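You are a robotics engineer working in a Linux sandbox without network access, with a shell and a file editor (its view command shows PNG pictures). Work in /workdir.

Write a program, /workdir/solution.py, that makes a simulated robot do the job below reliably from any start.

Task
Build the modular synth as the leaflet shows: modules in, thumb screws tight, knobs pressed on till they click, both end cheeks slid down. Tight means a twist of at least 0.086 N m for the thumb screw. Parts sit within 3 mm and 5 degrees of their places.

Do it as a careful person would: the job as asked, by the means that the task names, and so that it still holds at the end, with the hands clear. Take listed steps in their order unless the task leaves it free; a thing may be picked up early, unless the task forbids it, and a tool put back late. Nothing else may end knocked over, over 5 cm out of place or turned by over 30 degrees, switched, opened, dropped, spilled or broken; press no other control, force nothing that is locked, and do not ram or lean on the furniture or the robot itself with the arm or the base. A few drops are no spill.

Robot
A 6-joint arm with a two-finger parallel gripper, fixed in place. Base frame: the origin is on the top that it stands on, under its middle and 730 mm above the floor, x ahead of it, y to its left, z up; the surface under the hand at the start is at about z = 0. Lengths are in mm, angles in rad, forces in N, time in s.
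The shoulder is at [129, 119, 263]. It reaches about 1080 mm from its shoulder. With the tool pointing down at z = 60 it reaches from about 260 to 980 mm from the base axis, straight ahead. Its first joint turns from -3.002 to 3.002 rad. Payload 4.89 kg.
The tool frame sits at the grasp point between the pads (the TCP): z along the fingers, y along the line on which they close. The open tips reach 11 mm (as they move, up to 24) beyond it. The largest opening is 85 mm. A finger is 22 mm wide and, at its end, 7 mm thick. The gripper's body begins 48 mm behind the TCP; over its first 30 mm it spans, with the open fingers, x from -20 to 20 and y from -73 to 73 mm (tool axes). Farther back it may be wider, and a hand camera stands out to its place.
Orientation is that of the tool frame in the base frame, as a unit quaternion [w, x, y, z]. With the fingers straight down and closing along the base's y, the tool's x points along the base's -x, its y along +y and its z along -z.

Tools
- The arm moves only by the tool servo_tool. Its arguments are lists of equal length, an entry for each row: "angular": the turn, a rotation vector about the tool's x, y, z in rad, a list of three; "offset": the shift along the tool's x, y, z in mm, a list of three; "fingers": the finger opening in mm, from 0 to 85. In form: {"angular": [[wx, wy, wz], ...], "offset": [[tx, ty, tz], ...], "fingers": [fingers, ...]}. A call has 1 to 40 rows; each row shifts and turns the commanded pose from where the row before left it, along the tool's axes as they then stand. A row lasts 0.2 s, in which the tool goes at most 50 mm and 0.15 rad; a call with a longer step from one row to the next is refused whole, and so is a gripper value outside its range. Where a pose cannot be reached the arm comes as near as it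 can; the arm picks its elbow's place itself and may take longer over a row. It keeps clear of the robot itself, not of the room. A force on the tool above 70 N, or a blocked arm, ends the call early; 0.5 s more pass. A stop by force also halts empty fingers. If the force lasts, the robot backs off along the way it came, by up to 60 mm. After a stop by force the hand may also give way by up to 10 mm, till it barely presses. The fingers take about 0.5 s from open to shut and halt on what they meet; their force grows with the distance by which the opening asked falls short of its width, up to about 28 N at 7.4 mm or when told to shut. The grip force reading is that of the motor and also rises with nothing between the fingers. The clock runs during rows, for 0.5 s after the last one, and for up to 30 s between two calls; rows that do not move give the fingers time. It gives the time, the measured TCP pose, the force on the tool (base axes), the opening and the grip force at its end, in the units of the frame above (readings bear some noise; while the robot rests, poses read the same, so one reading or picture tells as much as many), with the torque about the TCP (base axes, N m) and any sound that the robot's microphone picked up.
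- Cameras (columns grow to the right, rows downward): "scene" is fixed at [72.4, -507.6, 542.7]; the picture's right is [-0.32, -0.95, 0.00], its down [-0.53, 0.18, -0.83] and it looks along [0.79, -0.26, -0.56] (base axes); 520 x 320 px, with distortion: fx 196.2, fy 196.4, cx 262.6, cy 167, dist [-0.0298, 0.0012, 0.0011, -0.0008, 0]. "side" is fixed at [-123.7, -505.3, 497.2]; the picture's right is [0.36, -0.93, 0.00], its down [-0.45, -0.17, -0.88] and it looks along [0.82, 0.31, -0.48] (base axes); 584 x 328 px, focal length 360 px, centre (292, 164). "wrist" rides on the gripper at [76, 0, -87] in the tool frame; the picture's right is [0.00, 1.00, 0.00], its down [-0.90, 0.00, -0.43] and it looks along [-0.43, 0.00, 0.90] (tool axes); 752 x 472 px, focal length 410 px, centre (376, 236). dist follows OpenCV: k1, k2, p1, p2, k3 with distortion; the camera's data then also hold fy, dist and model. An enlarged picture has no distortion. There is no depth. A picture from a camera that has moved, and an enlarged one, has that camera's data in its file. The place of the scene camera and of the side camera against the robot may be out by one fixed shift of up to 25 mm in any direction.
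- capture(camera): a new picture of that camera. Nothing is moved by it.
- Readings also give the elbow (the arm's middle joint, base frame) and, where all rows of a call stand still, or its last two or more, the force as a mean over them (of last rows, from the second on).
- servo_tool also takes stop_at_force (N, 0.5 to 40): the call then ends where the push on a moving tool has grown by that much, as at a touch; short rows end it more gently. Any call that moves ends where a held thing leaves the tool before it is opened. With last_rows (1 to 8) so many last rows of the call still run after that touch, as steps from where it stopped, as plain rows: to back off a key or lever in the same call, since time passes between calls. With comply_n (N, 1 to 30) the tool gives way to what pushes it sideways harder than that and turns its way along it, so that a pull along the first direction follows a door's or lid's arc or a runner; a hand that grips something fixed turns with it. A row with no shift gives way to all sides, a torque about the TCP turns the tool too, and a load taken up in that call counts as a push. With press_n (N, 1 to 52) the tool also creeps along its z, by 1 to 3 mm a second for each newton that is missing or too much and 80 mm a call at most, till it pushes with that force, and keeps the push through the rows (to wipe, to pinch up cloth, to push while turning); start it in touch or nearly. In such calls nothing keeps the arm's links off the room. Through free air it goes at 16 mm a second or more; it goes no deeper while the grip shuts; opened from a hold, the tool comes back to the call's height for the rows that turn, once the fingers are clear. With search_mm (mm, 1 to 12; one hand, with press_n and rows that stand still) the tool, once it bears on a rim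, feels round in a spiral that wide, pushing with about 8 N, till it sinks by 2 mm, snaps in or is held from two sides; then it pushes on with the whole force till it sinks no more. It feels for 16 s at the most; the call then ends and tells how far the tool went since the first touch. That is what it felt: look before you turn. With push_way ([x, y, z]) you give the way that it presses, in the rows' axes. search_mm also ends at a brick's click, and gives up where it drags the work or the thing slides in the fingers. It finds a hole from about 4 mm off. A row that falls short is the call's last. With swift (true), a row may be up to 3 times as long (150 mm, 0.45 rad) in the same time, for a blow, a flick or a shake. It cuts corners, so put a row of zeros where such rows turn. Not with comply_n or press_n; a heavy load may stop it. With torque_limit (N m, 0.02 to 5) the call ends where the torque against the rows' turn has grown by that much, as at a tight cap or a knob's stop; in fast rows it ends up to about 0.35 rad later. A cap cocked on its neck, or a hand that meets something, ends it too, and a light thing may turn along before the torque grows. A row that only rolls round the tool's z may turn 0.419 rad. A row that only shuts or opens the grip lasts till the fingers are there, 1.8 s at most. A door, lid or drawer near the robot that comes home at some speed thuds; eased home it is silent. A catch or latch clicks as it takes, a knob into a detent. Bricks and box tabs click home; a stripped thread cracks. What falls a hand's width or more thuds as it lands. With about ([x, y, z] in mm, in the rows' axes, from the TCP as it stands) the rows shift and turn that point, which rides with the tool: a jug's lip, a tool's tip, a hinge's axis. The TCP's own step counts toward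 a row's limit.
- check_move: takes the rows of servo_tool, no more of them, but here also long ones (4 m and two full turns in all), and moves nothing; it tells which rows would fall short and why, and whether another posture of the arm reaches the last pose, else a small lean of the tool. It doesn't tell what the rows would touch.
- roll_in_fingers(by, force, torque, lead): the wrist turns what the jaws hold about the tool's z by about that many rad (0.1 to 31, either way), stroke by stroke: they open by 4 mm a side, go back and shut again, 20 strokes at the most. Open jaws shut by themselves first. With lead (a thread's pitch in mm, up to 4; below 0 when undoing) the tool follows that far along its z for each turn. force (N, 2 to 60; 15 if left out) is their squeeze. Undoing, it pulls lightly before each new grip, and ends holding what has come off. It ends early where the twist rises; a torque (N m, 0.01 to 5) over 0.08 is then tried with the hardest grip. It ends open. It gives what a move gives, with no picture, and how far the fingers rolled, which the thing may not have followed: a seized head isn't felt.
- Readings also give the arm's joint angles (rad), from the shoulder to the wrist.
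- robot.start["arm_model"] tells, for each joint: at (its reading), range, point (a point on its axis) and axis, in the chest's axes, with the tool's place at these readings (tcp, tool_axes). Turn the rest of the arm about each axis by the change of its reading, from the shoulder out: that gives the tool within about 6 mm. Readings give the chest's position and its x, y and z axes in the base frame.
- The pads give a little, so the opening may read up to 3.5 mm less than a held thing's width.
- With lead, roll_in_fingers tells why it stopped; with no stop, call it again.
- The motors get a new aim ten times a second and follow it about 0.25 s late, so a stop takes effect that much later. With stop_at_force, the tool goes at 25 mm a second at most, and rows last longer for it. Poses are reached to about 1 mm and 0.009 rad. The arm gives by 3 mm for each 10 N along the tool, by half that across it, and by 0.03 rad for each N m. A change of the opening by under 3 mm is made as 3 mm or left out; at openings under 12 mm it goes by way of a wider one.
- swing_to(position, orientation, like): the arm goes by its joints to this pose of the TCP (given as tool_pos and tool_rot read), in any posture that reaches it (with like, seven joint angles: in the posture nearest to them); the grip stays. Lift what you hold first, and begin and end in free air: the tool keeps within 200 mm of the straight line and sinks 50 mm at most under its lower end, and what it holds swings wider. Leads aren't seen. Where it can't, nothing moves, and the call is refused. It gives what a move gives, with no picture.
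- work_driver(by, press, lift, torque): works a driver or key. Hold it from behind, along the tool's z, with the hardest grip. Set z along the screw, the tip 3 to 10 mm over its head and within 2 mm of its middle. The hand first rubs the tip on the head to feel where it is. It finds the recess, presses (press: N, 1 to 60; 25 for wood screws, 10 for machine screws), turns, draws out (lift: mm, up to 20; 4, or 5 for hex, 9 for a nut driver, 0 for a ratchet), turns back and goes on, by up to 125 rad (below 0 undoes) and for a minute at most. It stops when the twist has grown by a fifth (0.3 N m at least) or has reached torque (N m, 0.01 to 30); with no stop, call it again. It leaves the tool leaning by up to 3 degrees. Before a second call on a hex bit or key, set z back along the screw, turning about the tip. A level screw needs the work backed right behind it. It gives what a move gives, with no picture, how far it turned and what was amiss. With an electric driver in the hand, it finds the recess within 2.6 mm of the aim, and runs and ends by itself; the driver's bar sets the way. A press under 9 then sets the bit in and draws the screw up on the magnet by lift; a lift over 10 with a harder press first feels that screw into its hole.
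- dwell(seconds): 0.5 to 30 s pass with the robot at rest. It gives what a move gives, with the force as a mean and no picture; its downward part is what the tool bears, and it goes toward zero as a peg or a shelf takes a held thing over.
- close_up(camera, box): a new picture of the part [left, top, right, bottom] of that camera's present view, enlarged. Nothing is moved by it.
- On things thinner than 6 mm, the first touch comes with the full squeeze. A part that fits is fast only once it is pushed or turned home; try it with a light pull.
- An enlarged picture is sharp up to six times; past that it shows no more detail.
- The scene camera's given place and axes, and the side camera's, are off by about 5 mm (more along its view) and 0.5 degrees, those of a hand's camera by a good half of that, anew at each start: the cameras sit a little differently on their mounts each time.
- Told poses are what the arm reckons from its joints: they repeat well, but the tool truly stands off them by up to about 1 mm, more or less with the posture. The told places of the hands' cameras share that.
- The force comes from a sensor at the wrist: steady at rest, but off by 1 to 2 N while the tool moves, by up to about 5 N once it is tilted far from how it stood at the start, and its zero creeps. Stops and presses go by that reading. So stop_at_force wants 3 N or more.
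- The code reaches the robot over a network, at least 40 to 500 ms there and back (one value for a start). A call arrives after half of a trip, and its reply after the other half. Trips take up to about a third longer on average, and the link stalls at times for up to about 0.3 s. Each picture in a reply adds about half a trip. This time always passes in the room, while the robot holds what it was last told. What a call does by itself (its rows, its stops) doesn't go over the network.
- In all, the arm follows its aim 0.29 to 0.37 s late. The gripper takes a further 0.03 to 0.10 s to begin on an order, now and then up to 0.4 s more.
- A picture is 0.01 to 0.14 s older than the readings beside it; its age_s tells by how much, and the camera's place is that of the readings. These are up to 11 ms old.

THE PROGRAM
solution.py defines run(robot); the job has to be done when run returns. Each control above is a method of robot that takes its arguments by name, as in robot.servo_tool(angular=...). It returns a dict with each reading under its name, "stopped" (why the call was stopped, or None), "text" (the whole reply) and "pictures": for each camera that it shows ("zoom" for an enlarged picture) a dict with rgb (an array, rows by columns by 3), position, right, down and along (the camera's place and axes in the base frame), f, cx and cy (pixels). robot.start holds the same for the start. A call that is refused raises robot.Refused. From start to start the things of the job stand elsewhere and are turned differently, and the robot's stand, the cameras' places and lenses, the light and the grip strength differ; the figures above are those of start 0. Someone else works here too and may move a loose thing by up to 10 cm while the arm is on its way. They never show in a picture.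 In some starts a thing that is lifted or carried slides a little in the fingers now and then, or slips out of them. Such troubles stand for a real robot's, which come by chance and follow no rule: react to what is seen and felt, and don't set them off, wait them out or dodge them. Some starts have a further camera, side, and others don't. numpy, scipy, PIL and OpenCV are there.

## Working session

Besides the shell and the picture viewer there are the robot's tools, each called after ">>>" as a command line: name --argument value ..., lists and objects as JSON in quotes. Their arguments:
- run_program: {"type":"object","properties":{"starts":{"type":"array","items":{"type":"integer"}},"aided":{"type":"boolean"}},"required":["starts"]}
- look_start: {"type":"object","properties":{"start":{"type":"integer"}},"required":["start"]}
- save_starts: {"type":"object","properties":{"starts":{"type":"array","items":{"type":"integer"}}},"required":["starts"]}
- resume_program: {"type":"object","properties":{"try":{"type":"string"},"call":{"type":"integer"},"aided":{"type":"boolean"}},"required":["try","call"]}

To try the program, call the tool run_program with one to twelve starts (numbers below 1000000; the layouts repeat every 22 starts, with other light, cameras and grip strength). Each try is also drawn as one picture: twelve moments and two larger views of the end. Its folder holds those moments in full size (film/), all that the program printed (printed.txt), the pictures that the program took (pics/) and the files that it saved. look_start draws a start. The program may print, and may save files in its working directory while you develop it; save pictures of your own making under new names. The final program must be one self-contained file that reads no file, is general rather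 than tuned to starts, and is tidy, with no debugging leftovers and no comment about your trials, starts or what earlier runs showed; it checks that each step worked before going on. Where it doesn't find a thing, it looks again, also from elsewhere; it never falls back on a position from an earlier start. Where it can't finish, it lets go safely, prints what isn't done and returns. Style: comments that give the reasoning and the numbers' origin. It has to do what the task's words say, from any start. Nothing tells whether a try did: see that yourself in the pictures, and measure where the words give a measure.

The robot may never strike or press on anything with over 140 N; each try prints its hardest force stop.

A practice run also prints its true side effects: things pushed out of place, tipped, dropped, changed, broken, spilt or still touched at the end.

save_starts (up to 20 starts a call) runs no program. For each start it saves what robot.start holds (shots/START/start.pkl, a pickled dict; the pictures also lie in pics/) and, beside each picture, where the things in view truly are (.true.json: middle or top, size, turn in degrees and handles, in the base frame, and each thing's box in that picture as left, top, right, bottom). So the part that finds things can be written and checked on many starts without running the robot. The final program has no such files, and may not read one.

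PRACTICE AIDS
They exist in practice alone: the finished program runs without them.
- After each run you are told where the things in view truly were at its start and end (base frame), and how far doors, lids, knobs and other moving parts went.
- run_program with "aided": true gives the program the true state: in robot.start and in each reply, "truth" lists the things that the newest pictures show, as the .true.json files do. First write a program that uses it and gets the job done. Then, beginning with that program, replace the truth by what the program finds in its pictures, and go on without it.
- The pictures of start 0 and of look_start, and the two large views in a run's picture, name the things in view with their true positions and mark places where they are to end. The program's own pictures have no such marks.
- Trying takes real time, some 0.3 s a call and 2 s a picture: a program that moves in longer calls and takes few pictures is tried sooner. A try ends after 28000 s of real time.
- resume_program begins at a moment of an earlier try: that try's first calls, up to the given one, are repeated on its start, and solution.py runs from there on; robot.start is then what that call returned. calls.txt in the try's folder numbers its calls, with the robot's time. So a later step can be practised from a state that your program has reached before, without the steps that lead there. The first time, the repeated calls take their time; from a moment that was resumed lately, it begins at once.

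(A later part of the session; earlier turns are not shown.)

>>> run_program --starts '[200,201,202,203,204,205,206,207,208,209,210,211]'

```text
start 200: the program ran to its end; ended at 1770 s after 511 calls; force stops 0; side effects: none; picture: runs/033_start200/film.png
truly, at the start (base frame, mm): synth skiff middle [649.0, -302.0, 30.0], turned -179.0 degrees; oscillator module middle [452.0, -313.0, 24.0], turned 168.0 degrees; filter module middle [986.0, -248.0, 24.0], turned -157.0 degrees; envelope module middle [323.0, -137.0, 24.0], turned 157.0 degrees; amplifier module middle [780.0, -53.0, 24.0], turned -124.0 degrees; wooden end cheek middle [835.0, -421.0, 28.0], turned -99.0 degrees; wooden end cheek middle [356.0, -456.0, 28.0], turned -96.0 degrees; thumb screw middle [871.0, -348.0, 8.0], turned 114.0 degrees; thumb screw middle [474.0, -412.0, 8.0], turned -37.0 degrees; thumb screw middle [370.0, -496.0, 8.0], turned -170.0 degrees; red knob middle [830.0, -371.0, 9.0], turned 135.0 degrees; red knob middle [485.0, -74.0, 9.0], turned -54.0 degrees; yellow knob middle [642.0, -119.0, 9.0], turned 158.0 degrees; yellow knob middle [444.0, -209.0, 9.0], turned -16.0 degrees; blue knob middle [865.0, -212.0, 9.0], turned 177.0 degrees; blue knob middle [324.0, -293.0, 9.0], turned -31.0 degrees
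truly, at the end (base frame, mm): synth skiff middle [647.0, -303.0, 30.0], turned 180.0 degrees; oscillator module middle [724.0, -303.0, 50.0], turned -180.0 degrees; filter module middle [673.0, -303.0, 50.0], turned -180.0 degrees; envelope module middle [621.0, -303.0, 50.0], turned 180.0 degrees; amplifier module middle [570.0, -303.0, 50.0], turned -180.0 degrees; wooden end cheek middle [532.0, -303.0, 35.0], turned -180.0 degrees; wooden end cheek middle [762.0, -303.0, 35.0], turned 0.0 degrees; thumb screw middle [673.0, -362.0, 56.0], turned -63.0 degrees; thumb screw middle [621.0, -362.0, 56.0], turned -83.0 degrees; thumb screw middle [724.0, -362.0, 56.0], turned -115.0 degrees; thumb screw middle [570.0, -362.0, 56.0], turned -98.0 degrees; red knob middle [724.0, -278.0, 66.0], turned 135.0 degrees; red knob middle [724.0, -328.0, 66.0], turned -116.0 degrees; yellow knob middle [673.0, -328.0, 66.0], turned 100.0 degrees; yellow knob middle [673.0, -278.0, 66.0], turned -63.0 degrees; blue knob middle [621.0, -328.0, 66.0], turned 117.0 degrees
thumb screw of the filter: the screw left the fingers
The synth is built.

start 201: the program ran to its end; ended at 2003 s after 607 calls; force stops 0; side effects: none; picture: runs/033_start201/film.png
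truly, at the start (base frame, mm): synth skiff middle [612.0, -115.0, 30.0], turned -105.0 degrees; oscillator module middle [466.0, -229.0, 24.0], turned 175.0 degrees; filter module middle [948.0, -327.0, 24.0], turned 178.0 degrees; envelope module middle [375.0, -258.0, 24.0], turned -179.0 degrees; amplifier module middle [792.0, -282.0, 24.0], turned -19.0 degrees; wooden end cheek middle [917.0, -531.0, 28.0], turned 175.0 degrees; wooden end cheek middle [427.0, -421.0, 28.0], turned -106.0 degrees; thumb screw middle [799.0, -385.0, 8.0], turned 126.0 degrees; thumb screw middle [799.0, -156.0, 8.0], turned 3.0 degrees; thumb screw middle [506.0, -345.0, 8.0], turned 43.0 degrees; thumb screw middle [336.0, -363.0, 8.0], turned -172.0 degrees; red knob middle [875.0, -332.0, 9.0], turned -51.0 degrees; red knob middle [523.0, -454.0, 9.0], turned -121.0 degrees; yellow knob middle [397.0, -351.0, 9.0], turned 17.0 degrees; blue knob middle [911.0, -419.0, 9.0], turned -90.0 degrees; blue knob middle [350.0, -546.0, 9.0], turned -43.0 degrees
truly, at the end (base frame, mm): synth skiff middle [612.0, -115.0, 30.0], turned -105.0 degrees; oscillator module middle [632.0, -40.0, 50.0], turned -105.0 degrees; filter module middle [618.0, -90.0, 50.0], turned -105.0 degrees; envelope module middle [606.0, -140.0, 50.0], turned -105.0 degrees; amplifier module middle [593.0, -189.0, 50.0], turned -104.0 degrees; wooden end cheek middle [584.0, -226.0, 35.0], turned -104.0 degrees; wooden end cheek middle [642.0, -3.0, 35.0], turned 75.0 degrees; thumb screw middle [676.0, -105.0, 56.0], turned 115.0 degrees; thumb screw middle [689.0, -55.0, 56.0], turned 116.0 degrees; thumb screw middle [663.0, -154.0, 56.0], turned 140.0 degrees; thumb screw middle [650.0, -204.0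, 56.0], turned -60.0 degrees; red knob middle [656.0, -46.0, 66.0], turned -39.0 degrees; red knob middle [608.0, -33.0, 66.0], turned -77.0 degrees; yellow knob middle [642.0, -97.0, 66.0], turned 75.0 degrees; yellow knob middle [594.0, -84.0, 66.0], turned 78.0 degrees; blue knob middle [630.0, -146.0, 66.0], turned -78.0 degrees
filter module: the fingers closed to 0 mm on the filter, not 12
right cheek: no cheek was found that the hand can get at
right cheek: no cheek was found that the hand can get at
The synth is built.

start 202: the program ran to its end; ended at 1645 s after 482 calls; force stops 0; side effects: none; picture: runs/033_start202/film.png
truly, at the start (base frame, mm): synth skiff middle [640.0, -249.0, 30.0], turned 179.0 degrees; oscillator module middle [441.0, -241.0, 24.0], turned 179.0 degrees; filter module middle [920.0, -62.0, 24.0], turned -141.0 degrees; envelope module middle [325.0, -208.0, 24.0], turned -179.0 degrees; amplifier module middle [844.0, -212.0, 24.0], turned -176.0 degrees; wooden end cheek middle [798.0, -371.0, 28.0], turned -102.0 degrees; wooden end cheek middle [388.0, -413.0, 28.0], turned -91.0 degrees; thumb screw middle [837.0, -308.0, 8.0], turned -102.0 degrees; thumb screw middle [547.0, -89.0, 8.0], turned -30.0 degrees; thumb screw middle [306.0, -109.0, 8.0], turned -59.0 degrees; red knob middle [591.0, -124.0, 9.0], turned -157.0 degrees; red knob middle [436.0, -367.0, 9.0], turned 139.0 degrees; yellow knob middle [924.0, -459.0, 9.0], turned 97.0 degrees; yellow knob middle [478.0, -365.0, 9.0], turned 34.0 degrees; blue knob middle [1014.0, -339.0, 9.0], turned -94.0 degrees; blue knob middle [485.0, -134.0, 9.0], turned -132.0 degrees
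truly, at the end (base frame, mm): synth skiff middle [639.0, -250.0, 30.0], turned 178.0 degrees; oscillator module middle [716.0, -253.0, 50.0], turned 178.0 degrees; filter module middle [665.0, -251.0, 50.0], turned 178.0 degrees; envelope module middle [613.0, -250.0, 50.0], turned 178.0 degrees; amplifier module middle [562.0, -248.0, 50.0], turned 178.0 degrees; wooden end cheek middle [523.0, -247.0, 35.0], turned 178.0 degrees; wooden end cheek middle [754.0, -255.0, 35.0], turned -2.0 degrees; thumb screw middle [611.0, -308.0, 56.0], turned -112.0 degrees; thumb screw middle [560.0, -307.0, 56.0], turned -98.0 degrees; thumb screw middle [662.0, -310.0, 56.0], turned -127.0 degrees; thumb screw middle [714.0, -312.0, 56.0], turned -119.0 degrees; red knob middle [716.0, -278.0, 66.0], turned 155.0 degrees; red knob middle [717.0, -228.0, 66.0], turned 168.0 degrees; yellow knob middle [664.0, -276.0, 66.0], turned 35.0 degrees; yellow knob middle [666.0, -226.0, 66.0], turned -60.0 degrees; blue knob middle [612.0, -275.0, 66.0], turned -170.0 degrees
The synth is built.

start 203: the program ran to its end; ended at 1940 s after 543 calls; force stops 0; side effects: none; picture: runs/033_start203/film.png
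truly, at the start (base frame, mm): synth skiff middle [636.0, -117.0, 30.0], turned 28.0 degrees; oscillator module middle [419.0, -180.0, 24.0], turned 170.0 degrees; filter module middle [970.0, -105.0, 24.0], turned -6.0 degrees; envelope module middle [327.0, -189.0, 24.0], turned -176.0 degrees; amplifier module middle [843.0, -193.0, 24.0], turned -178.0 degrees; wooden end cheek middle [891.0, -368.0, 28.0], turned 56.0 degrees; wooden end cheek middle [345.0, -393.0, 28.0], turned -87.0 degrees; thumb screw middle [783.0, -400.0, 8.0], turned 17.0 degrees; thumb screw middle [459.0, -332.0, 8.0], turned -49.0 degrees; thumb screw middle [503.0, -293.0, 8.0], turned 134.0 degrees; red knob middle [777.0, -302.0, 9.0], turned 24.0 degrees; red knob middle [222.0, -366.0, 9.0], turned 178.0 degrees; yellow knob middle [839.0, -289.0, 9.0], turned 123.0 degrees; yellow knob middle [258.0, -316.0, 9.0], turned 9.0 degrees; blue knob middle [886.0, -95.0, 9.0], turned -133.0 degrees; blue knob middle [347.0, -283.0, 9.0], turned -97.0 degrees
truly, at the end (base frame, mm): synth skiff middle [634.0, -114.0, 30.0], turned 29.0 degrees; oscillator module middle [566.0, -152.0, 50.0], turned 29.0 degrees; filter module middle [612.0, -127.0, 50.0], turned 29.0 degrees; envelope module middle [657.0, -103.0, 50.0], turned 29.0 degrees; amplifier module middle [702.0, -78.0, 50.0], turned 29.0 degrees; wooden end cheek middle [533.0, -170.0, 35.0], turned -151.0 degrees; wooden end cheek middle [735.0, -59.0, 35.0], turned 29.0 degrees; thumb screw middle [583.0, -75.0, 56.0], turned 125.0 degrees; thumb screw middle [673.0, -26.0, 56.0], turned 136.0 degrees; thumb screw middle [628.0, -50.0, 56.0], turned 83.0 degrees; thumb screw middle [538.0, -100.0, 56.0], turned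 120.0 degrees; red knob middle [554.0, -130.0, 66.0], turned -5.0 degrees; red knob middle [579.0, -174.0, 66.0], turned -33.0 degrees; yellow knob middle [599.0, -106.0, 66.0], turned 107.0 degrees; yellow knob middle [624.0, -149.0, 66.0], turned -35.0 degrees; blue knob middle [644.0, -81.0, 66.0], turned -179.0 degrees
thumb screw of the amplifier: the screw left the fingers
The synth is built.

start 204: the program ran to its end; ended at 1772 s after 531 calls; force stops 0; side effects: none; picture: runs/033_start204/film.png
truly, at the start (base frame, mm): synth skiff middle [540.0, -285.0, 30.0], turned -179.0 degrees; oscillator module middle [361.0, -251.0, 24.0], turned 169.0 degrees; filter module middle [933.0, -334.0, 24.0], turned 8.0 degrees; envelope module middle [260.0, -276.0, 24.0], turned 164.0 degrees; amplifier module middle [769.0, -280.0, 24.0], turned 100.0 degrees; wooden end cheek middle [802.0, -448.0, 28.0], turned -90.0 degrees; wooden end cheek middle [335.0, -438.0, 28.0], turned -90.0 degrees; thumb screw middle [804.0, -366.0, 8.0], turned -128.0 degrees; thumb screw middle [760.0, -410.0, 8.0], turned -98.0 degrees; thumb screw middle [357.0, -500.0, 8.0], turned -92.0 degrees; thumb screw middle [423.0, -548.0, 8.0], turned -102.0 degrees; red knob middle [790.0, -209.0, 9.0], turned -52.0 degrees; red knob middle [179.0, -438.0, 9.0], turned 140.0 degrees; yellow knob middle [787.0, -49.0, 9.0], turned -72.0 degrees; yellow knob middle [546.0, -139.0, 9.0], turned 124.0 degrees; blue knob middle [861.0, -368.0, 9.0], turned 133.0 degrees
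truly, at the end (base frame, mm): synth skiff middle [540.0, -285.0, 30.0], turned -180.0 degrees; oscillator module middle [617.0, -284.0, 50.0], turned -180.0 degrees; filter module middle [565.0, -284.0, 50.0], turned -180.0 degrees; envelope module middle [514.0, -285.0, 50.0], turned -180.0 degrees; amplifier module middle [463.0, -285.0, 50.0], turned -180.0 degrees; wooden end cheek middle [655.0, -285.0, 35.0], turned 0.0 degrees; wooden end cheek middle [424.0, -285.0, 35.0], turned -179.0 degrees; thumb screw middle [617.0, -344.0, 56.0], turned -86.0 degrees; thumb screw middle [565.0, -344.0, 56.0], turned -135.0 degrees; thumb screw middle [514.0, -344.0, 56.0], turned -122.0 degrees; thumb screw middle [463.0, -344.0, 56.0], turned -141.0 degrees; red knob middle [617.0, -309.0, 66.0], turned -110.0 degrees; red knob middle [617.0, -259.0, 66.0], turned 35.0 degrees; yellow knob middle [565.0, -259.0, 66.0], turned -146.0 degrees; yellow knob middle [565.0, -309.0, 66.0], turned 64.0 degrees; blue knob middle [514.0, -310.0, 66.0], turned 75.0 degrees
The synth is built.

start 205: the program ran to its end; ended at 1870 s after 534 calls; force stops 0; side effects: none; picture: runs/033_start205/film.png
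truly, at the start (base frame, mm): synth skiff middle [675.0, -262.0, 30.0], turned -180.0 degrees; oscillator module middle [455.0, -195.0, 24.0], turned 163.0 degrees; filter module middle [958.0, -147.0, 24.0], turned -172.0 degrees; envelope module middle [365.0, -27.0, 24.0], turned -154.0 degrees; amplifier module middle [791.0, -80.0, 24.0], turned 171.0 degrees; wooden end cheek middle [927.0, -370.0, 28.0], turned -82.0 degrees; wooden end cheek middle [464.0, -374.0, 28.0], turned 121.0 degrees; thumb screw middle [859.0, -291.0, 8.0], turned 27.0 degrees; thumb screw middle [354.0, -250.0, 8.0], turned 12.0 degrees; thumb screw middle [578.0, -89.0, 8.0], turned -153.0 degrees; red knob middle [1010.0, -443.0, 9.0], turned 152.0 degrees; red knob middle [338.0, -186.0, 9.0], turned 102.0 degrees; yellow knob middle [827.0, -187.0, 9.0], turned -120.0 degrees; yellow knob middle [428.0, -301.0, 9.0], turned -104.0 degrees; blue knob middle [870.0, -164.0, 9.0], turned 128.0 degrees; blue knob middle [279.0, -373.0, 9.0], turned -102.0 degrees
truly, at the end (base frame, mm): synth skiff middle [674.0, -263.0, 30.0], turned 179.0 degrees; oscillator module middle [752.0, -263.0, 50.0], turned 179.0 degrees; filter module middle [699.0, -263.0, 50.0], turned 179.0 degrees; envelope module middle [649.0, -262.0, 50.0], turned 180.0 degrees; amplifier module middle [598.0, -261.0, 50.0], turned 179.0 degrees; wooden end cheek middle [559.0, -261.0, 35.0], turned 179.0 degrees; wooden end cheek middle [790.0, -264.0, 35.0], turned -1.0 degrees; thumb screw middle [596.0, -321.0, 56.0], turned 91.0 degrees; thumb screw middle [750.0, -323.0, 56.0], turned 105.0 degrees; thumb screw middle [699.0, -322.0, 56.0], turned -158.0 degrees; thumb screw middle [648.0,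 -322.0, 56.0], turned 117.0 degrees; red knob middle [752.0, -238.0, 66.0], turned -63.0 degrees; red knob middle [751.0, -288.0, 66.0], turned 41.0 degrees; yellow knob middle [699.0, -288.0, 66.0], turned 180.0 degrees; yellow knob middle [700.0, -238.0, 66.0], turned -136.0 degrees; blue knob middle [648.0, -287.0, 66.0], turned 53.0 degrees
The synth is built.

start 206: the program ran to its end; ended at 1884 s after 516 calls; force stops 0; side effects: none; picture: runs/033_start206/film.png
truly, at the start (base frame, mm): synth skiff middle [610.0, -283.0, 30.0], turned 180.0 degrees; oscillator module middle [416.0, -171.0, 24.0], turned 1.0 degrees; filter module middle [961.0, -211.0, 24.0], turned -3.0 degrees; envelope module middle [313.0, -246.0, 24.0], turned -161.0 degrees; amplifier module middle [580.0, -116.0, 24.0], turned 91.0 degrees; wooden end cheek middle [818.0, -445.0, 28.0], turned -89.0 degrees; wooden end cheek middle [354.0, -401.0, 28.0], turned -117.0 degrees; thumb screw middle [808.0, -331.0, 8.0], turned 19.0 degrees; thumb screw middle [831.0, -134.0, 8.0], turned 0.0 degrees; thumb screw middle [493.0, -174.0, 8.0], turned 90.0 degrees; thumb screw middle [441.0, -334.0, 8.0], turned 86.0 degrees; red knob middle [404.0, -305.0, 9.0], turned 108.0 degrees; yellow knob middle [770.0, -397.0, 9.0], turned -165.0 degrees; yellow knob middle [251.0, -462.0, 9.0], turned 170.0 degrees; blue knob middle [904.0, -305.0, 9.0], turned -44.0 degrees; blue knob middle [464.0, -457.0, 9.0], turned 117.0 degrees
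truly, at the end (base frame, mm): synth skiff middle [609.0, -284.0, 30.0], turned 180.0 degrees; oscillator module middle [687.0, -285.0, 50.0], turned 180.0 degrees; filter module middle [636.0, -284.0, 50.0], turned 180.0 degrees; envelope module middle [584.0, -284.0, 50.0], turned 180.0 degrees; amplifier module middle [533.0, -284.0, 50.0], turned 179.0 degrees; wooden end cheek middle [724.0, -284.0, 35.0], turned 0.0 degrees; wooden end cheek middle [494.0, -283.0, 35.0], turned 180.0 degrees; thumb screw middle [532.0, -342.0, 56.0], turned -129.0 degrees; thumb screw middle [635.0, -343.0, 56.0], turned -172.0 degrees; thumb screw middle [583.0, -343.0, 56.0], turned -106.0 degrees; thumb screw middle [686.0, -343.0, 56.0], turned -83.0 degrees; red knob middle [687.0, -260.0, 66.0], turned 28.0 degrees; red knob middle [686.0, -310.0, 66.0], turned 78.0 degrees; yellow knob middle [636.0, -259.0, 66.0], turned 165.0 degrees; yellow knob middle [635.0, -309.0, 66.0], turned 97.0 degrees; blue knob middle [584.0, -309.0, 66.0], turned -108.0 degrees
amplifier module: the fingers closed to 0 mm on the amplifier, not 12
The synth is built.

start 207: the program ran to its end; ended at 1880 s after 533 calls; force stops 0; side effects: none; picture: runs/033_start207/film.png
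truly, at the start (base frame, mm): synth skiff middle [586.0, -146.0, 30.0], turned -102.0 degrees; oscillator module middle [354.0, -139.0, 24.0], turned -154.0 degrees; filter module middle [852.0, -159.0, 24.0], turned -7.0 degrees; envelope module middle [238.0, -182.0, 24.0], turned 2.0 degrees; amplifier module middle [776.0, -215.0, 24.0], turned -180.0 degrees; wooden end cheek middle [830.0, -324.0, 28.0], turned -82.0 degrees; wooden end cheek middle [359.0, -356.0, 28.0], turned -95.0 degrees; thumb screw middle [705.0, -255.0, 8.0], turned 94.0 degrees; thumb screw middle [565.0, -311.0, 8.0], turned 42.0 degrees; thumb screw middle [535.0, -368.0, 20.0], turned 0.0 degrees; thumb screw middle [315.0, -239.0, 8.0], turned -107.0 degrees; red knob middle [926.0, -390.0, 9.0], turned 167.0 degrees; red knob middle [296.0, -292.0, 9.0], turned -61.0 degrees; yellow knob middle [886.0, -385.0, 9.0], turned -126.0 degrees; yellow knob middle [242.0, -448.0, 9.0], turned -127.0 degrees; blue knob middle [930.0, -240.0, 9.0], turned -42.0 degrees
truly, at the end (base frame, mm): synth skiff middle [586.0, -146.0, 30.0], turned -101.0 degrees; oscillator module middle [602.0, -70.0, 50.0], turned -101.0 degrees; filter module middle [592.0, -121.0, 50.0], turned -101.0 degrees; envelope module middle [582.0, -171.0, 50.0], turned -101.0 degrees; amplifier module middle [572.0, -222.0, 50.0], turned -101.0 degrees; wooden end cheek middle [609.0, -33.0, 35.0], turned 78.0 degrees; wooden end cheek middle [563.0, -259.0, 35.0], turned -101.0 degrees; thumb screw middle [639.0, -183.0, 56.0], turned -95.0 degrees; thumb screw middle [629.0, -233.0, 56.0], turned 50.0 degrees; thumb screw middle [660.0, -82.0, 56.0], turned -1.0 degrees; thumb screw middle [649.0,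 -132.0, 56.0], turned 153.0 degrees; red knob middle [577.0, -66.0, 66.0], turned -173.0 degrees; red knob middle [626.0, -75.0, 66.0], turned -14.0 degrees; yellow knob middle [617.0, -126.0, 66.0], turned -109.0 degrees; yellow knob middle [568.0, -116.0, 66.0], turned -93.0 degrees; blue knob middle [606.0, -176.0, 66.0], turned -39.0 degrees
thumb screw of the amplifier: the fingers closed to 0 mm on the screw, not 16
The synth is built.

start 208: the program ran to its end; ended at 1720 s after 510 calls; force stops 0; side effects: none; picture: runs/033_start208/film.png
truly, at the start (base frame, mm): synth skiff middle [710.0, -233.0, 30.0], turned 180.0 degrees; oscillator module middle [546.0, -50.0, 24.0], turned 8.0 degrees; filter module middle [1042.0, -115.0, 24.0], turned -72.0 degrees; envelope module middle [451.0, -143.0, 24.0], turned -179.0 degrees; amplifier module middle [1040.0, -260.0, 24.0], turned -69.0 degrees; wooden end cheek middle [910.0, -244.0, 28.0], turned 19.0 degrees; wooden end cheek middle [544.0, -349.0, 28.0], turned -93.0 degrees; thumb screw middle [759.0, -119.0, 8.0], turned -93.0 degrees; thumb screw middle [754.0, -382.0, 20.0], turned 0.0 degrees; thumb screw middle [543.0, -398.0, 8.0], turned -180.0 degrees; thumb screw middle [444.0, -388.0, 8.0], turned 76.0 degrees; red knob middle [828.0, -17.0, 9.0], turned 96.0 degrees; red knob middle [457.0, -475.0, 9.0], turned -19.0 degrees; yellow knob middle [1015.0, -374.0, 9.0], turned -112.0 degrees; yellow knob middle [523.0, -162.0, 9.0], turned -26.0 degrees; blue knob middle [893.0, -9.0, 9.0], turned 52.0 degrees
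truly, at the end (base frame, mm): synth skiff middle [709.0, -233.0, 30.0], turned 179.0 degrees; oscillator module middle [787.0, -235.0, 50.0], turned 179.0 degrees; filter module middle [735.0, -233.0, 50.0], turned 179.0 degrees; envelope module middle [684.0, -232.0, 50.0], turned 179.0 degrees; amplifier module middle [633.0, -232.0, 50.0], turned 179.0 degrees; wooden end cheek middle [594.0, -231.0, 35.0], turned 179.0 degrees; wooden end cheek middle [825.0, -235.0, 35.0], turned 0.0 degrees; thumb screw middle [683.0, -292.0, 56.0], turned -110.0 degrees; thumb screw middle [786.0, -293.0, 56.0], turned -11.0 degrees; thumb screw middle [631.0, -291.0, 56.0], turned -146.0 degrees; thumb screw middle [734.0, -293.0, 56.0], turned -141.0 degrees; red knob middle [787.0, -210.0, 66.0], turned 22.0 degrees; red knob middle [786.0, -260.0, 66.0], turned -51.0 degrees; yellow knob middle [734.0, -258.0, 66.0], turned 171.0 degrees; yellow knob middle [735.0, -208.0, 66.0], turned -86.0 degrees; blue knob middle [683.0, -257.0, 66.0], turned -25.0 degrees
amplifier module: the amplifier left the fingers
The synth is built.

start 209: the program ran to its end; ended at 1705 s after 484 calls; force stops 0; side effects: none; picture: runs/033_start209/film.png
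truly, at the start (base frame, mm): synth skiff middle [619.0, -252.0, 30.0], turned 178.0 degrees; oscillator module middle [401.0, -143.0, 24.0], turned -10.0 degrees; filter module middle [914.0, -229.0, 24.0], turned 3.0 degrees; envelope module middle [307.0, -204.0, 24.0], turned -179.0 degrees; amplifier module middle [828.0, -242.0, 24.0], turned 2.0 degrees; wooden end cheek middle [869.0, -378.0, 28.0], turned -136.0 degrees; wooden end cheek middle [333.0, -411.0, 28.0], turned 0.0 degrees; thumb screw middle [767.0, -409.0, 8.0], turned -2.0 degrees; thumb screw middle [391.0, -310.0, 8.0], turned 80.0 degrees; thumb screw middle [504.0, -57.0, 8.0], turned -177.0 degrees; red knob middle [805.0, -124.0, 9.0], turned 175.0 degrees; red knob middle [231.0, -400.0, 9.0], turned 123.0 degrees; yellow knob middle [655.0, -134.0, 9.0], turned 77.0 degrees; yellow knob middle [398.0, -375.0, 9.0], turned 14.0 degrees; blue knob middle [305.0, -312.0, 9.0], turned 169.0 degrees; white knob middle [440.0, -301.0, 9.0], turned 178.0 degrees
truly, at the end (base frame, mm): synth skiff middle [618.0, -252.0, 30.0], turned 176.0 degrees; oscillator module middle [695.0, -258.0, 50.0], turned 176.0 degrees; filter module middle [644.0, -254.0, 50.0], turned 176.0 degrees; envelope module middle [592.0, -251.0, 50.0], turned 176.0 degrees; amplifier module middle [542.0, -248.0, 50.0], turned 176.0 degrees; wooden end cheek middle [733.0, -260.0, 35.0], turned -3.0 degrees; wooden end cheek middle [503.0, -245.0, 35.0], turned 176.0 degrees; thumb screw middle [537.0, -307.0, 56.0], turned -91.0 degrees; thumb screw middle [589.0, -310.0, 56.0], turned -131.0 degrees; thumb screw middle [640.0, -313.0, 56.0], turned -112.0 degrees; thumb screw middle [691.0, -316.0,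 56.0], turned -98.0 degrees; red knob middle [693.0, -283.0, 66.0], turned 98.0 degrees; red knob middle [697.0, -233.0, 66.0], turned 75.0 degrees; yellow knob middle [643.0, -279.0, 66.0], turned 45.0 degrees; yellow knob middle [646.0, -229.0, 66.0], turned -52.0 degrees; blue knob middle [591.0, -276.0, 66.0], turned 111.0 degrees
The synth is built.

start 210: the program ran to its end; ended at 1876 s after 530 calls; force stops 0; side effects: none; picture: runs/033_start210/film.png
truly, at the start (base frame, mm): synth skiff middle [569.0, -246.0, 30.0], turned -177.0 degrees; oscillator module middle [424.0, -37.0, 24.0], turned -48.0 degrees; filter module middle [903.0, -78.0, 24.0], turned 121.0 degrees; envelope module middle [253.0, -216.0, 24.0], turned 176.0 degrees; amplifier module middle [795.0, -273.0, 24.0], turned -170.0 degrees; wooden end cheek middle [875.0, -377.0, 28.0], turned -84.0 degrees; wooden end cheek middle [328.0, -349.0, 28.0], turned -53.0 degrees; thumb screw middle [722.0, -378.0, 8.0], turned -168.0 degrees; thumb screw middle [567.0, -122.0, 8.0], turned 126.0 degrees; thumb screw middle [397.0, -268.0, 8.0], turned 92.0 degrees; red knob middle [899.0, -218.0, 9.0], turned 60.0 degrees; red knob middle [201.0, -398.0, 9.0], turned -124.0 degrees; yellow knob middle [904.0, -313.0, 9.0], turned 120.0 degrees; yellow knob middle [433.0, -373.0, 9.0], turned -1.0 degrees; blue knob middle [903.0, -453.0, 9.0], turned 61.0 degrees; blue knob middle [286.0, -482.0, 9.0], turned -83.0 degrees
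truly, at the end (base frame, mm): synth skiff middle [569.0, -245.0, 30.0], turned -178.0 degrees; oscillator module middle [646.0, -242.0, 50.0], turned -178.0 degrees; filter module middle [595.0, -244.0, 50.0], turned -178.0 degrees; envelope module middle [544.0, -245.0, 50.0], turned -178.0 degrees; amplifier module middle [492.0, -248.0, 50.0], turned -178.0 degrees; wooden end cheek middle [454.0, -249.0, 35.0], turned -178.0 degrees; wooden end cheek middle [684.0, -241.0, 35.0], turned 2.0 degrees; thumb screw middle [545.0, -305.0, 56.0], turned -81.0 degrees; thumb screw middle [648.0, -302.0, 56.0], turned -105.0 degrees; thumb screw middle [597.0, -303.0, 56.0], turned -106.0 degrees; thumb screw middle [494.0, -306.0, 56.0], turned -96.0 degrees; red knob middle [647.0, -267.0, 66.0], turned 2.0 degrees; red knob middle [646.0, -217.0, 66.0], turned 149.0 degrees; yellow knob middle [596.0, -269.0, 66.0], turned 93.0 degrees; yellow knob middle [594.0, -219.0, 66.0], turned -75.0 degrees; blue knob middle [545.0, -270.0, 66.0], turned 19.0 degrees
filter module: the fingers closed to 0 mm on the filter, not 12
The synth is built.

start 211: the program ran to its end; ended at 1875 s after 541 calls; force stops 0; side effects: none; picture: runs/033_start211/film.png
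truly, at the start (base frame, mm): synth skiff middle [677.0, -169.0, 30.0], turned 89.0 degrees; oscillator module middle [472.0, -282.0, 24.0], turned -177.0 degrees; filter module middle [989.0, -110.0, 24.0], turned -30.0 degrees; envelope module middle [314.0, -391.0, 24.0], turned -7.0 degrees; amplifier module middle [821.0, -117.0, 24.0], turned 148.0 degrees; wooden end cheek middle [938.0, -420.0, 28.0], turned -30.0 degrees; wooden end cheek middle [443.0, -379.0, 28.0], turned -95.0 degrees; thumb screw middle [853.0, -376.0, 8.0], turned -144.0 degrees; thumb screw middle [701.0, -421.0, 8.0], turned -12.0 degrees; thumb screw middle [567.0, -224.0, 8.0], turned -125.0 degrees; thumb screw middle [434.0, -181.0, 8.0], turned 178.0 degrees; red knob middle [1040.0, -252.0, 9.0], turned 71.0 degrees; red knob middle [537.0, -266.0, 9.0], turned 14.0 degrees; yellow knob middle [897.0, -255.0, 9.0], turned 13.0 degrees; yellow knob middle [531.0, -139.0, 9.0], turned 125.0 degrees; blue knob middle [789.0, -307.0, 9.0], turned -42.0 degrees
truly, at the end (base frame, mm): synth skiff middle [672.0, -168.0, 30.0], turned 89.0 degrees; oscillator module middle [671.0, -245.0, 50.0], turned 89.0 degrees; filter module middle [673.0, -194.0, 50.0], turned 89.0 degrees; envelope module middle [674.0, -142.0, 50.0], turned 89.0 degrees; amplifier module middle [675.0, -91.0, 50.0], turned 89.0 degrees; wooden end cheek middle [670.0, -283.0, 35.0], turned -91.0 degrees; wooden end cheek middle [675.0, -53.0, 35.0], turned 89.0 degrees; thumb screw middle [614.0, -141.0, 56.0], turned 128.0 degrees; thumb screw middle [612.0, -244.0, 56.0], turned -179.0 degrees; thumb screw middle [613.0, -192.0, 56.0], turned 152.0 degrees; thumb screw middle [615.0, -90.0, 56.0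], turned 180.0 degrees; red knob middle [646.0, -244.0, 66.0], turned -96.0 degrees; red knob middle [696.0, -245.0, 66.0], turned 60.0 degrees; yellow knob middle [648.0, -193.0, 66.0], turned 42.0 degrees; yellow knob middle [698.0, -194.0, 66.0], turned 153.0 degrees; blue knob middle [649.0, -142.0, 66.0], turned -13.0 degrees
oscillator module: the fingers closed to 0 mm on the oscillator, not 12
The synth is built.
```

```bash
cd /workdir && ls runs/033_start200 runs/033_start200/film && ls runs/033_start200/pics | tail -4 && head -c 1500 runs/033_start200/calls.txt && grep -c . runs/033_start200/calls.txt && grep -n "roll_in" runs/033_start200/calls.txt | head
```

```text
runs/033_start200:
calls.txt
film
film.png
pics
printed.txt
solution.py

runs/033_start200/film:
00_0s.png
01_28s.png
02_108s.png
03_142s.png
04_182s.png
05_258s.png
06_440s.png
07_699s.png
08_887s.png
09_1136s.png
10_1605s.png
11_1770s.png
557_zoom.json
557_zoom.png
559_zoom.json
559_zoom.png
1 1.4 s servo_tool
2 4.3 s servo_tool
3 4.4 s capture
4 6.5 s servo_tool
5 6.7 s capture
6 8.8 s servo_tool
7 9.0 s capture
8 11.1 s servo_tool
9 11.3 s capture
10 14.4 s servo_tool
11 14.6 s capture
12 17.7 s servo_tool
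13 17.9 s capture
14 20.0 s servo_tool
15 20.2 s capture
16 22.3 s servo_tool
17 22.5 s capture
18 24.6 s servo_tool
19 24.8 s capture
20 28.5 s servo_tool
21 28.7 s capture
22 35.3 s servo_tool
23 35.4 s close_up
24 38.8 s servo_tool
25 38.9 s close_up
26 42.9 s servo_tool
27 43.0 s close_up
28 46.1 s servo_tool
29 46.3 s close_up
30 80.4 s servo_tool
31 80.5 s close_up
32 84.8 s servo_tool
33 84.9 s close_up
34 89.7 s servo_tool
35 91.3 s servo_tool
36 94.0 s servo_tool
37 96.7 s servo_tool
38 96.8 s close_up
39 99.6 s servo_tool
40 99.7 s close_up
41 101.3 s servo_tool
42 107.7 s servo_tool
43 107.9 s close_up
44 110.2 s servo_tool
45 112.5 s servo_tool
46 115.6 s servo_tool
47 115.8 s close_up
48 118.8 s servo_tool
49 119.0 s close_up
50 125.4 s servo_tool
51 125.6 s close_up
52 130.3 s servo_tool
53 131.9 s servo_tool
54 134.6 s servo_tool
55 137.7 s servo_tool
56 137.8 s close_up
57 140.5 s servo_tool
58 140.7 s close_up
59 142.2 s servo_tool
60 148.4 s servo_tool
61 148.6 s close_up
62 151.3 s servo_tool
63 153.6 s servo_tool
64 158.3 s servo_tool
65 158.5 s close_up
66 161.4 s servo_tool
67 161.6 s close_up
68 166.4 s servo_tool
69 166.5 s close_up
70 171.3 s servo_tool
71 172.9 s servo_tool
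72 175.5 s servo_tool
73 178.6 s servo_tool
74 178.8 s close511
123:123 346.2 s roll_in_fingers
124:124 406.2 s roll_in_fingers
125:125 440.0 s roll_in_fingers
180:180 639.2 s roll_in_fingers
181:181 699.0 s roll_in_fingers
182:182 732.1 s roll_in_fingers
219:219 887.2 s roll_in_fingers
220:220 947.8 s roll_in_fingers
221:221 980.5 s roll_in_fingers
258:258 1136.4 s roll_in_fingers
```

View /workdir/runs/033_start200/film.png

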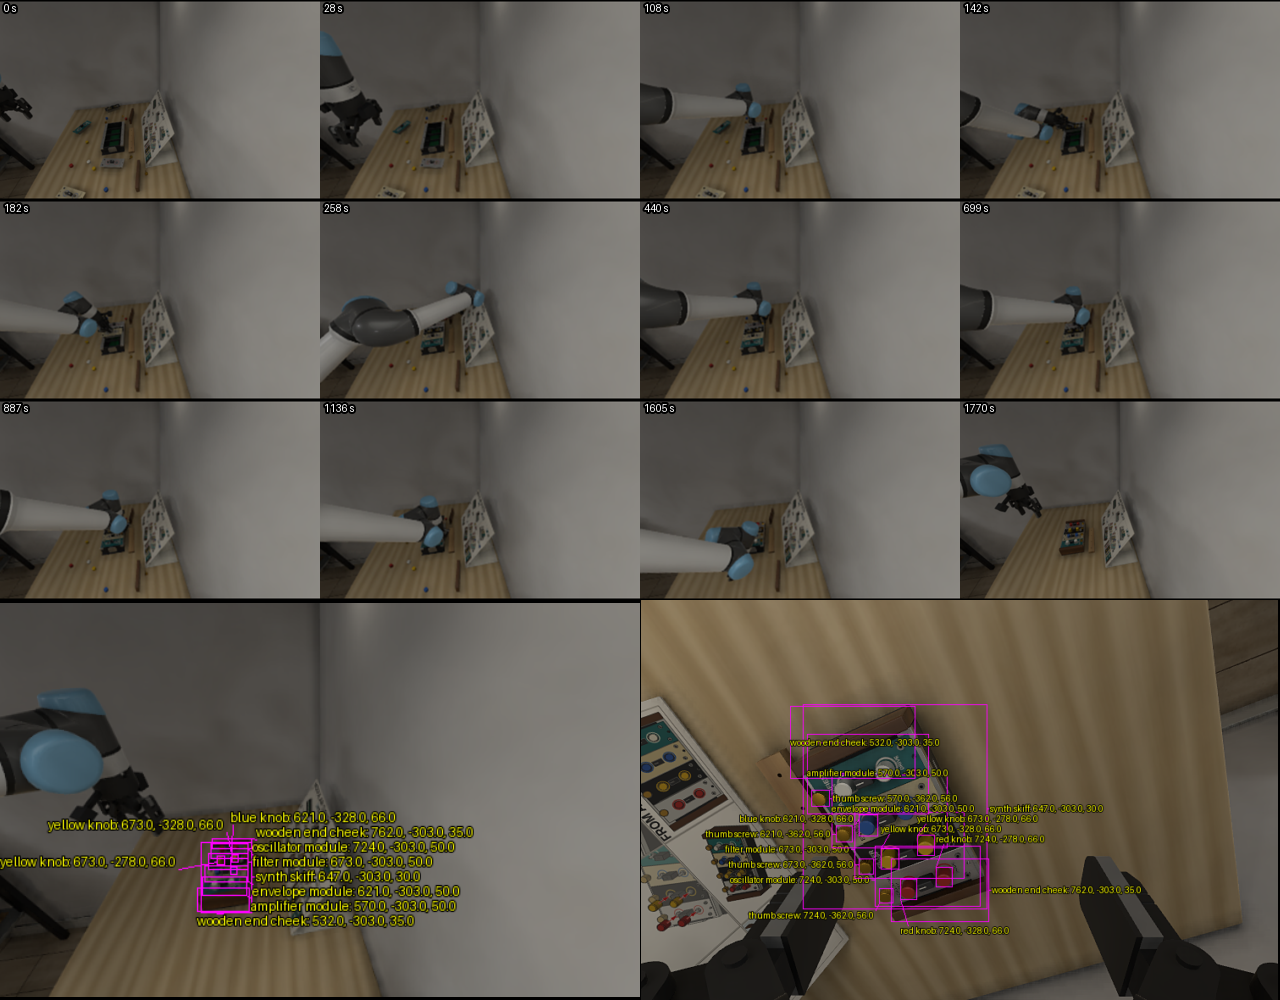

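```bash
cd /workdir && cat > ends.py <<'E'
import sys,glob,cv2,numpy as np
runs=sorted(glob.glob(f'runs/{sys.argv[1]}_start*'))
tiles=[]
for r in runs:
    f=sorted(glob.glob(r+'/pics/*zoom.png'))[-1]; im=cv2.imread(f)
    im=np.clip(im*(110/im.mean()),0,255).astype(np.uint8); im=cv2.resize(im,(600,376),interpolation=cv2.INTER_AREA)
    cv2.putText(im,r.split('start')[1],(5,25),0,0.8,(0,255,255),2); tiles.append(im)
while len(tiles)%3: tiles.append(tiles[0]*0)
cv2.imwrite('v/a.png',np.vstack([np.hstack(tiles[i:i+3]) for i in range(0,len(tiles),3)]))
E
./py ends.py 033; cat runs/033_start201/printed.txt
```

```text
filter module: the fingers closed to 0 mm on the filter, not 12
right cheek: no cheek was found that the hand can get at
right cheek: no cheek was found that the hand can get at
The synth is built.
```

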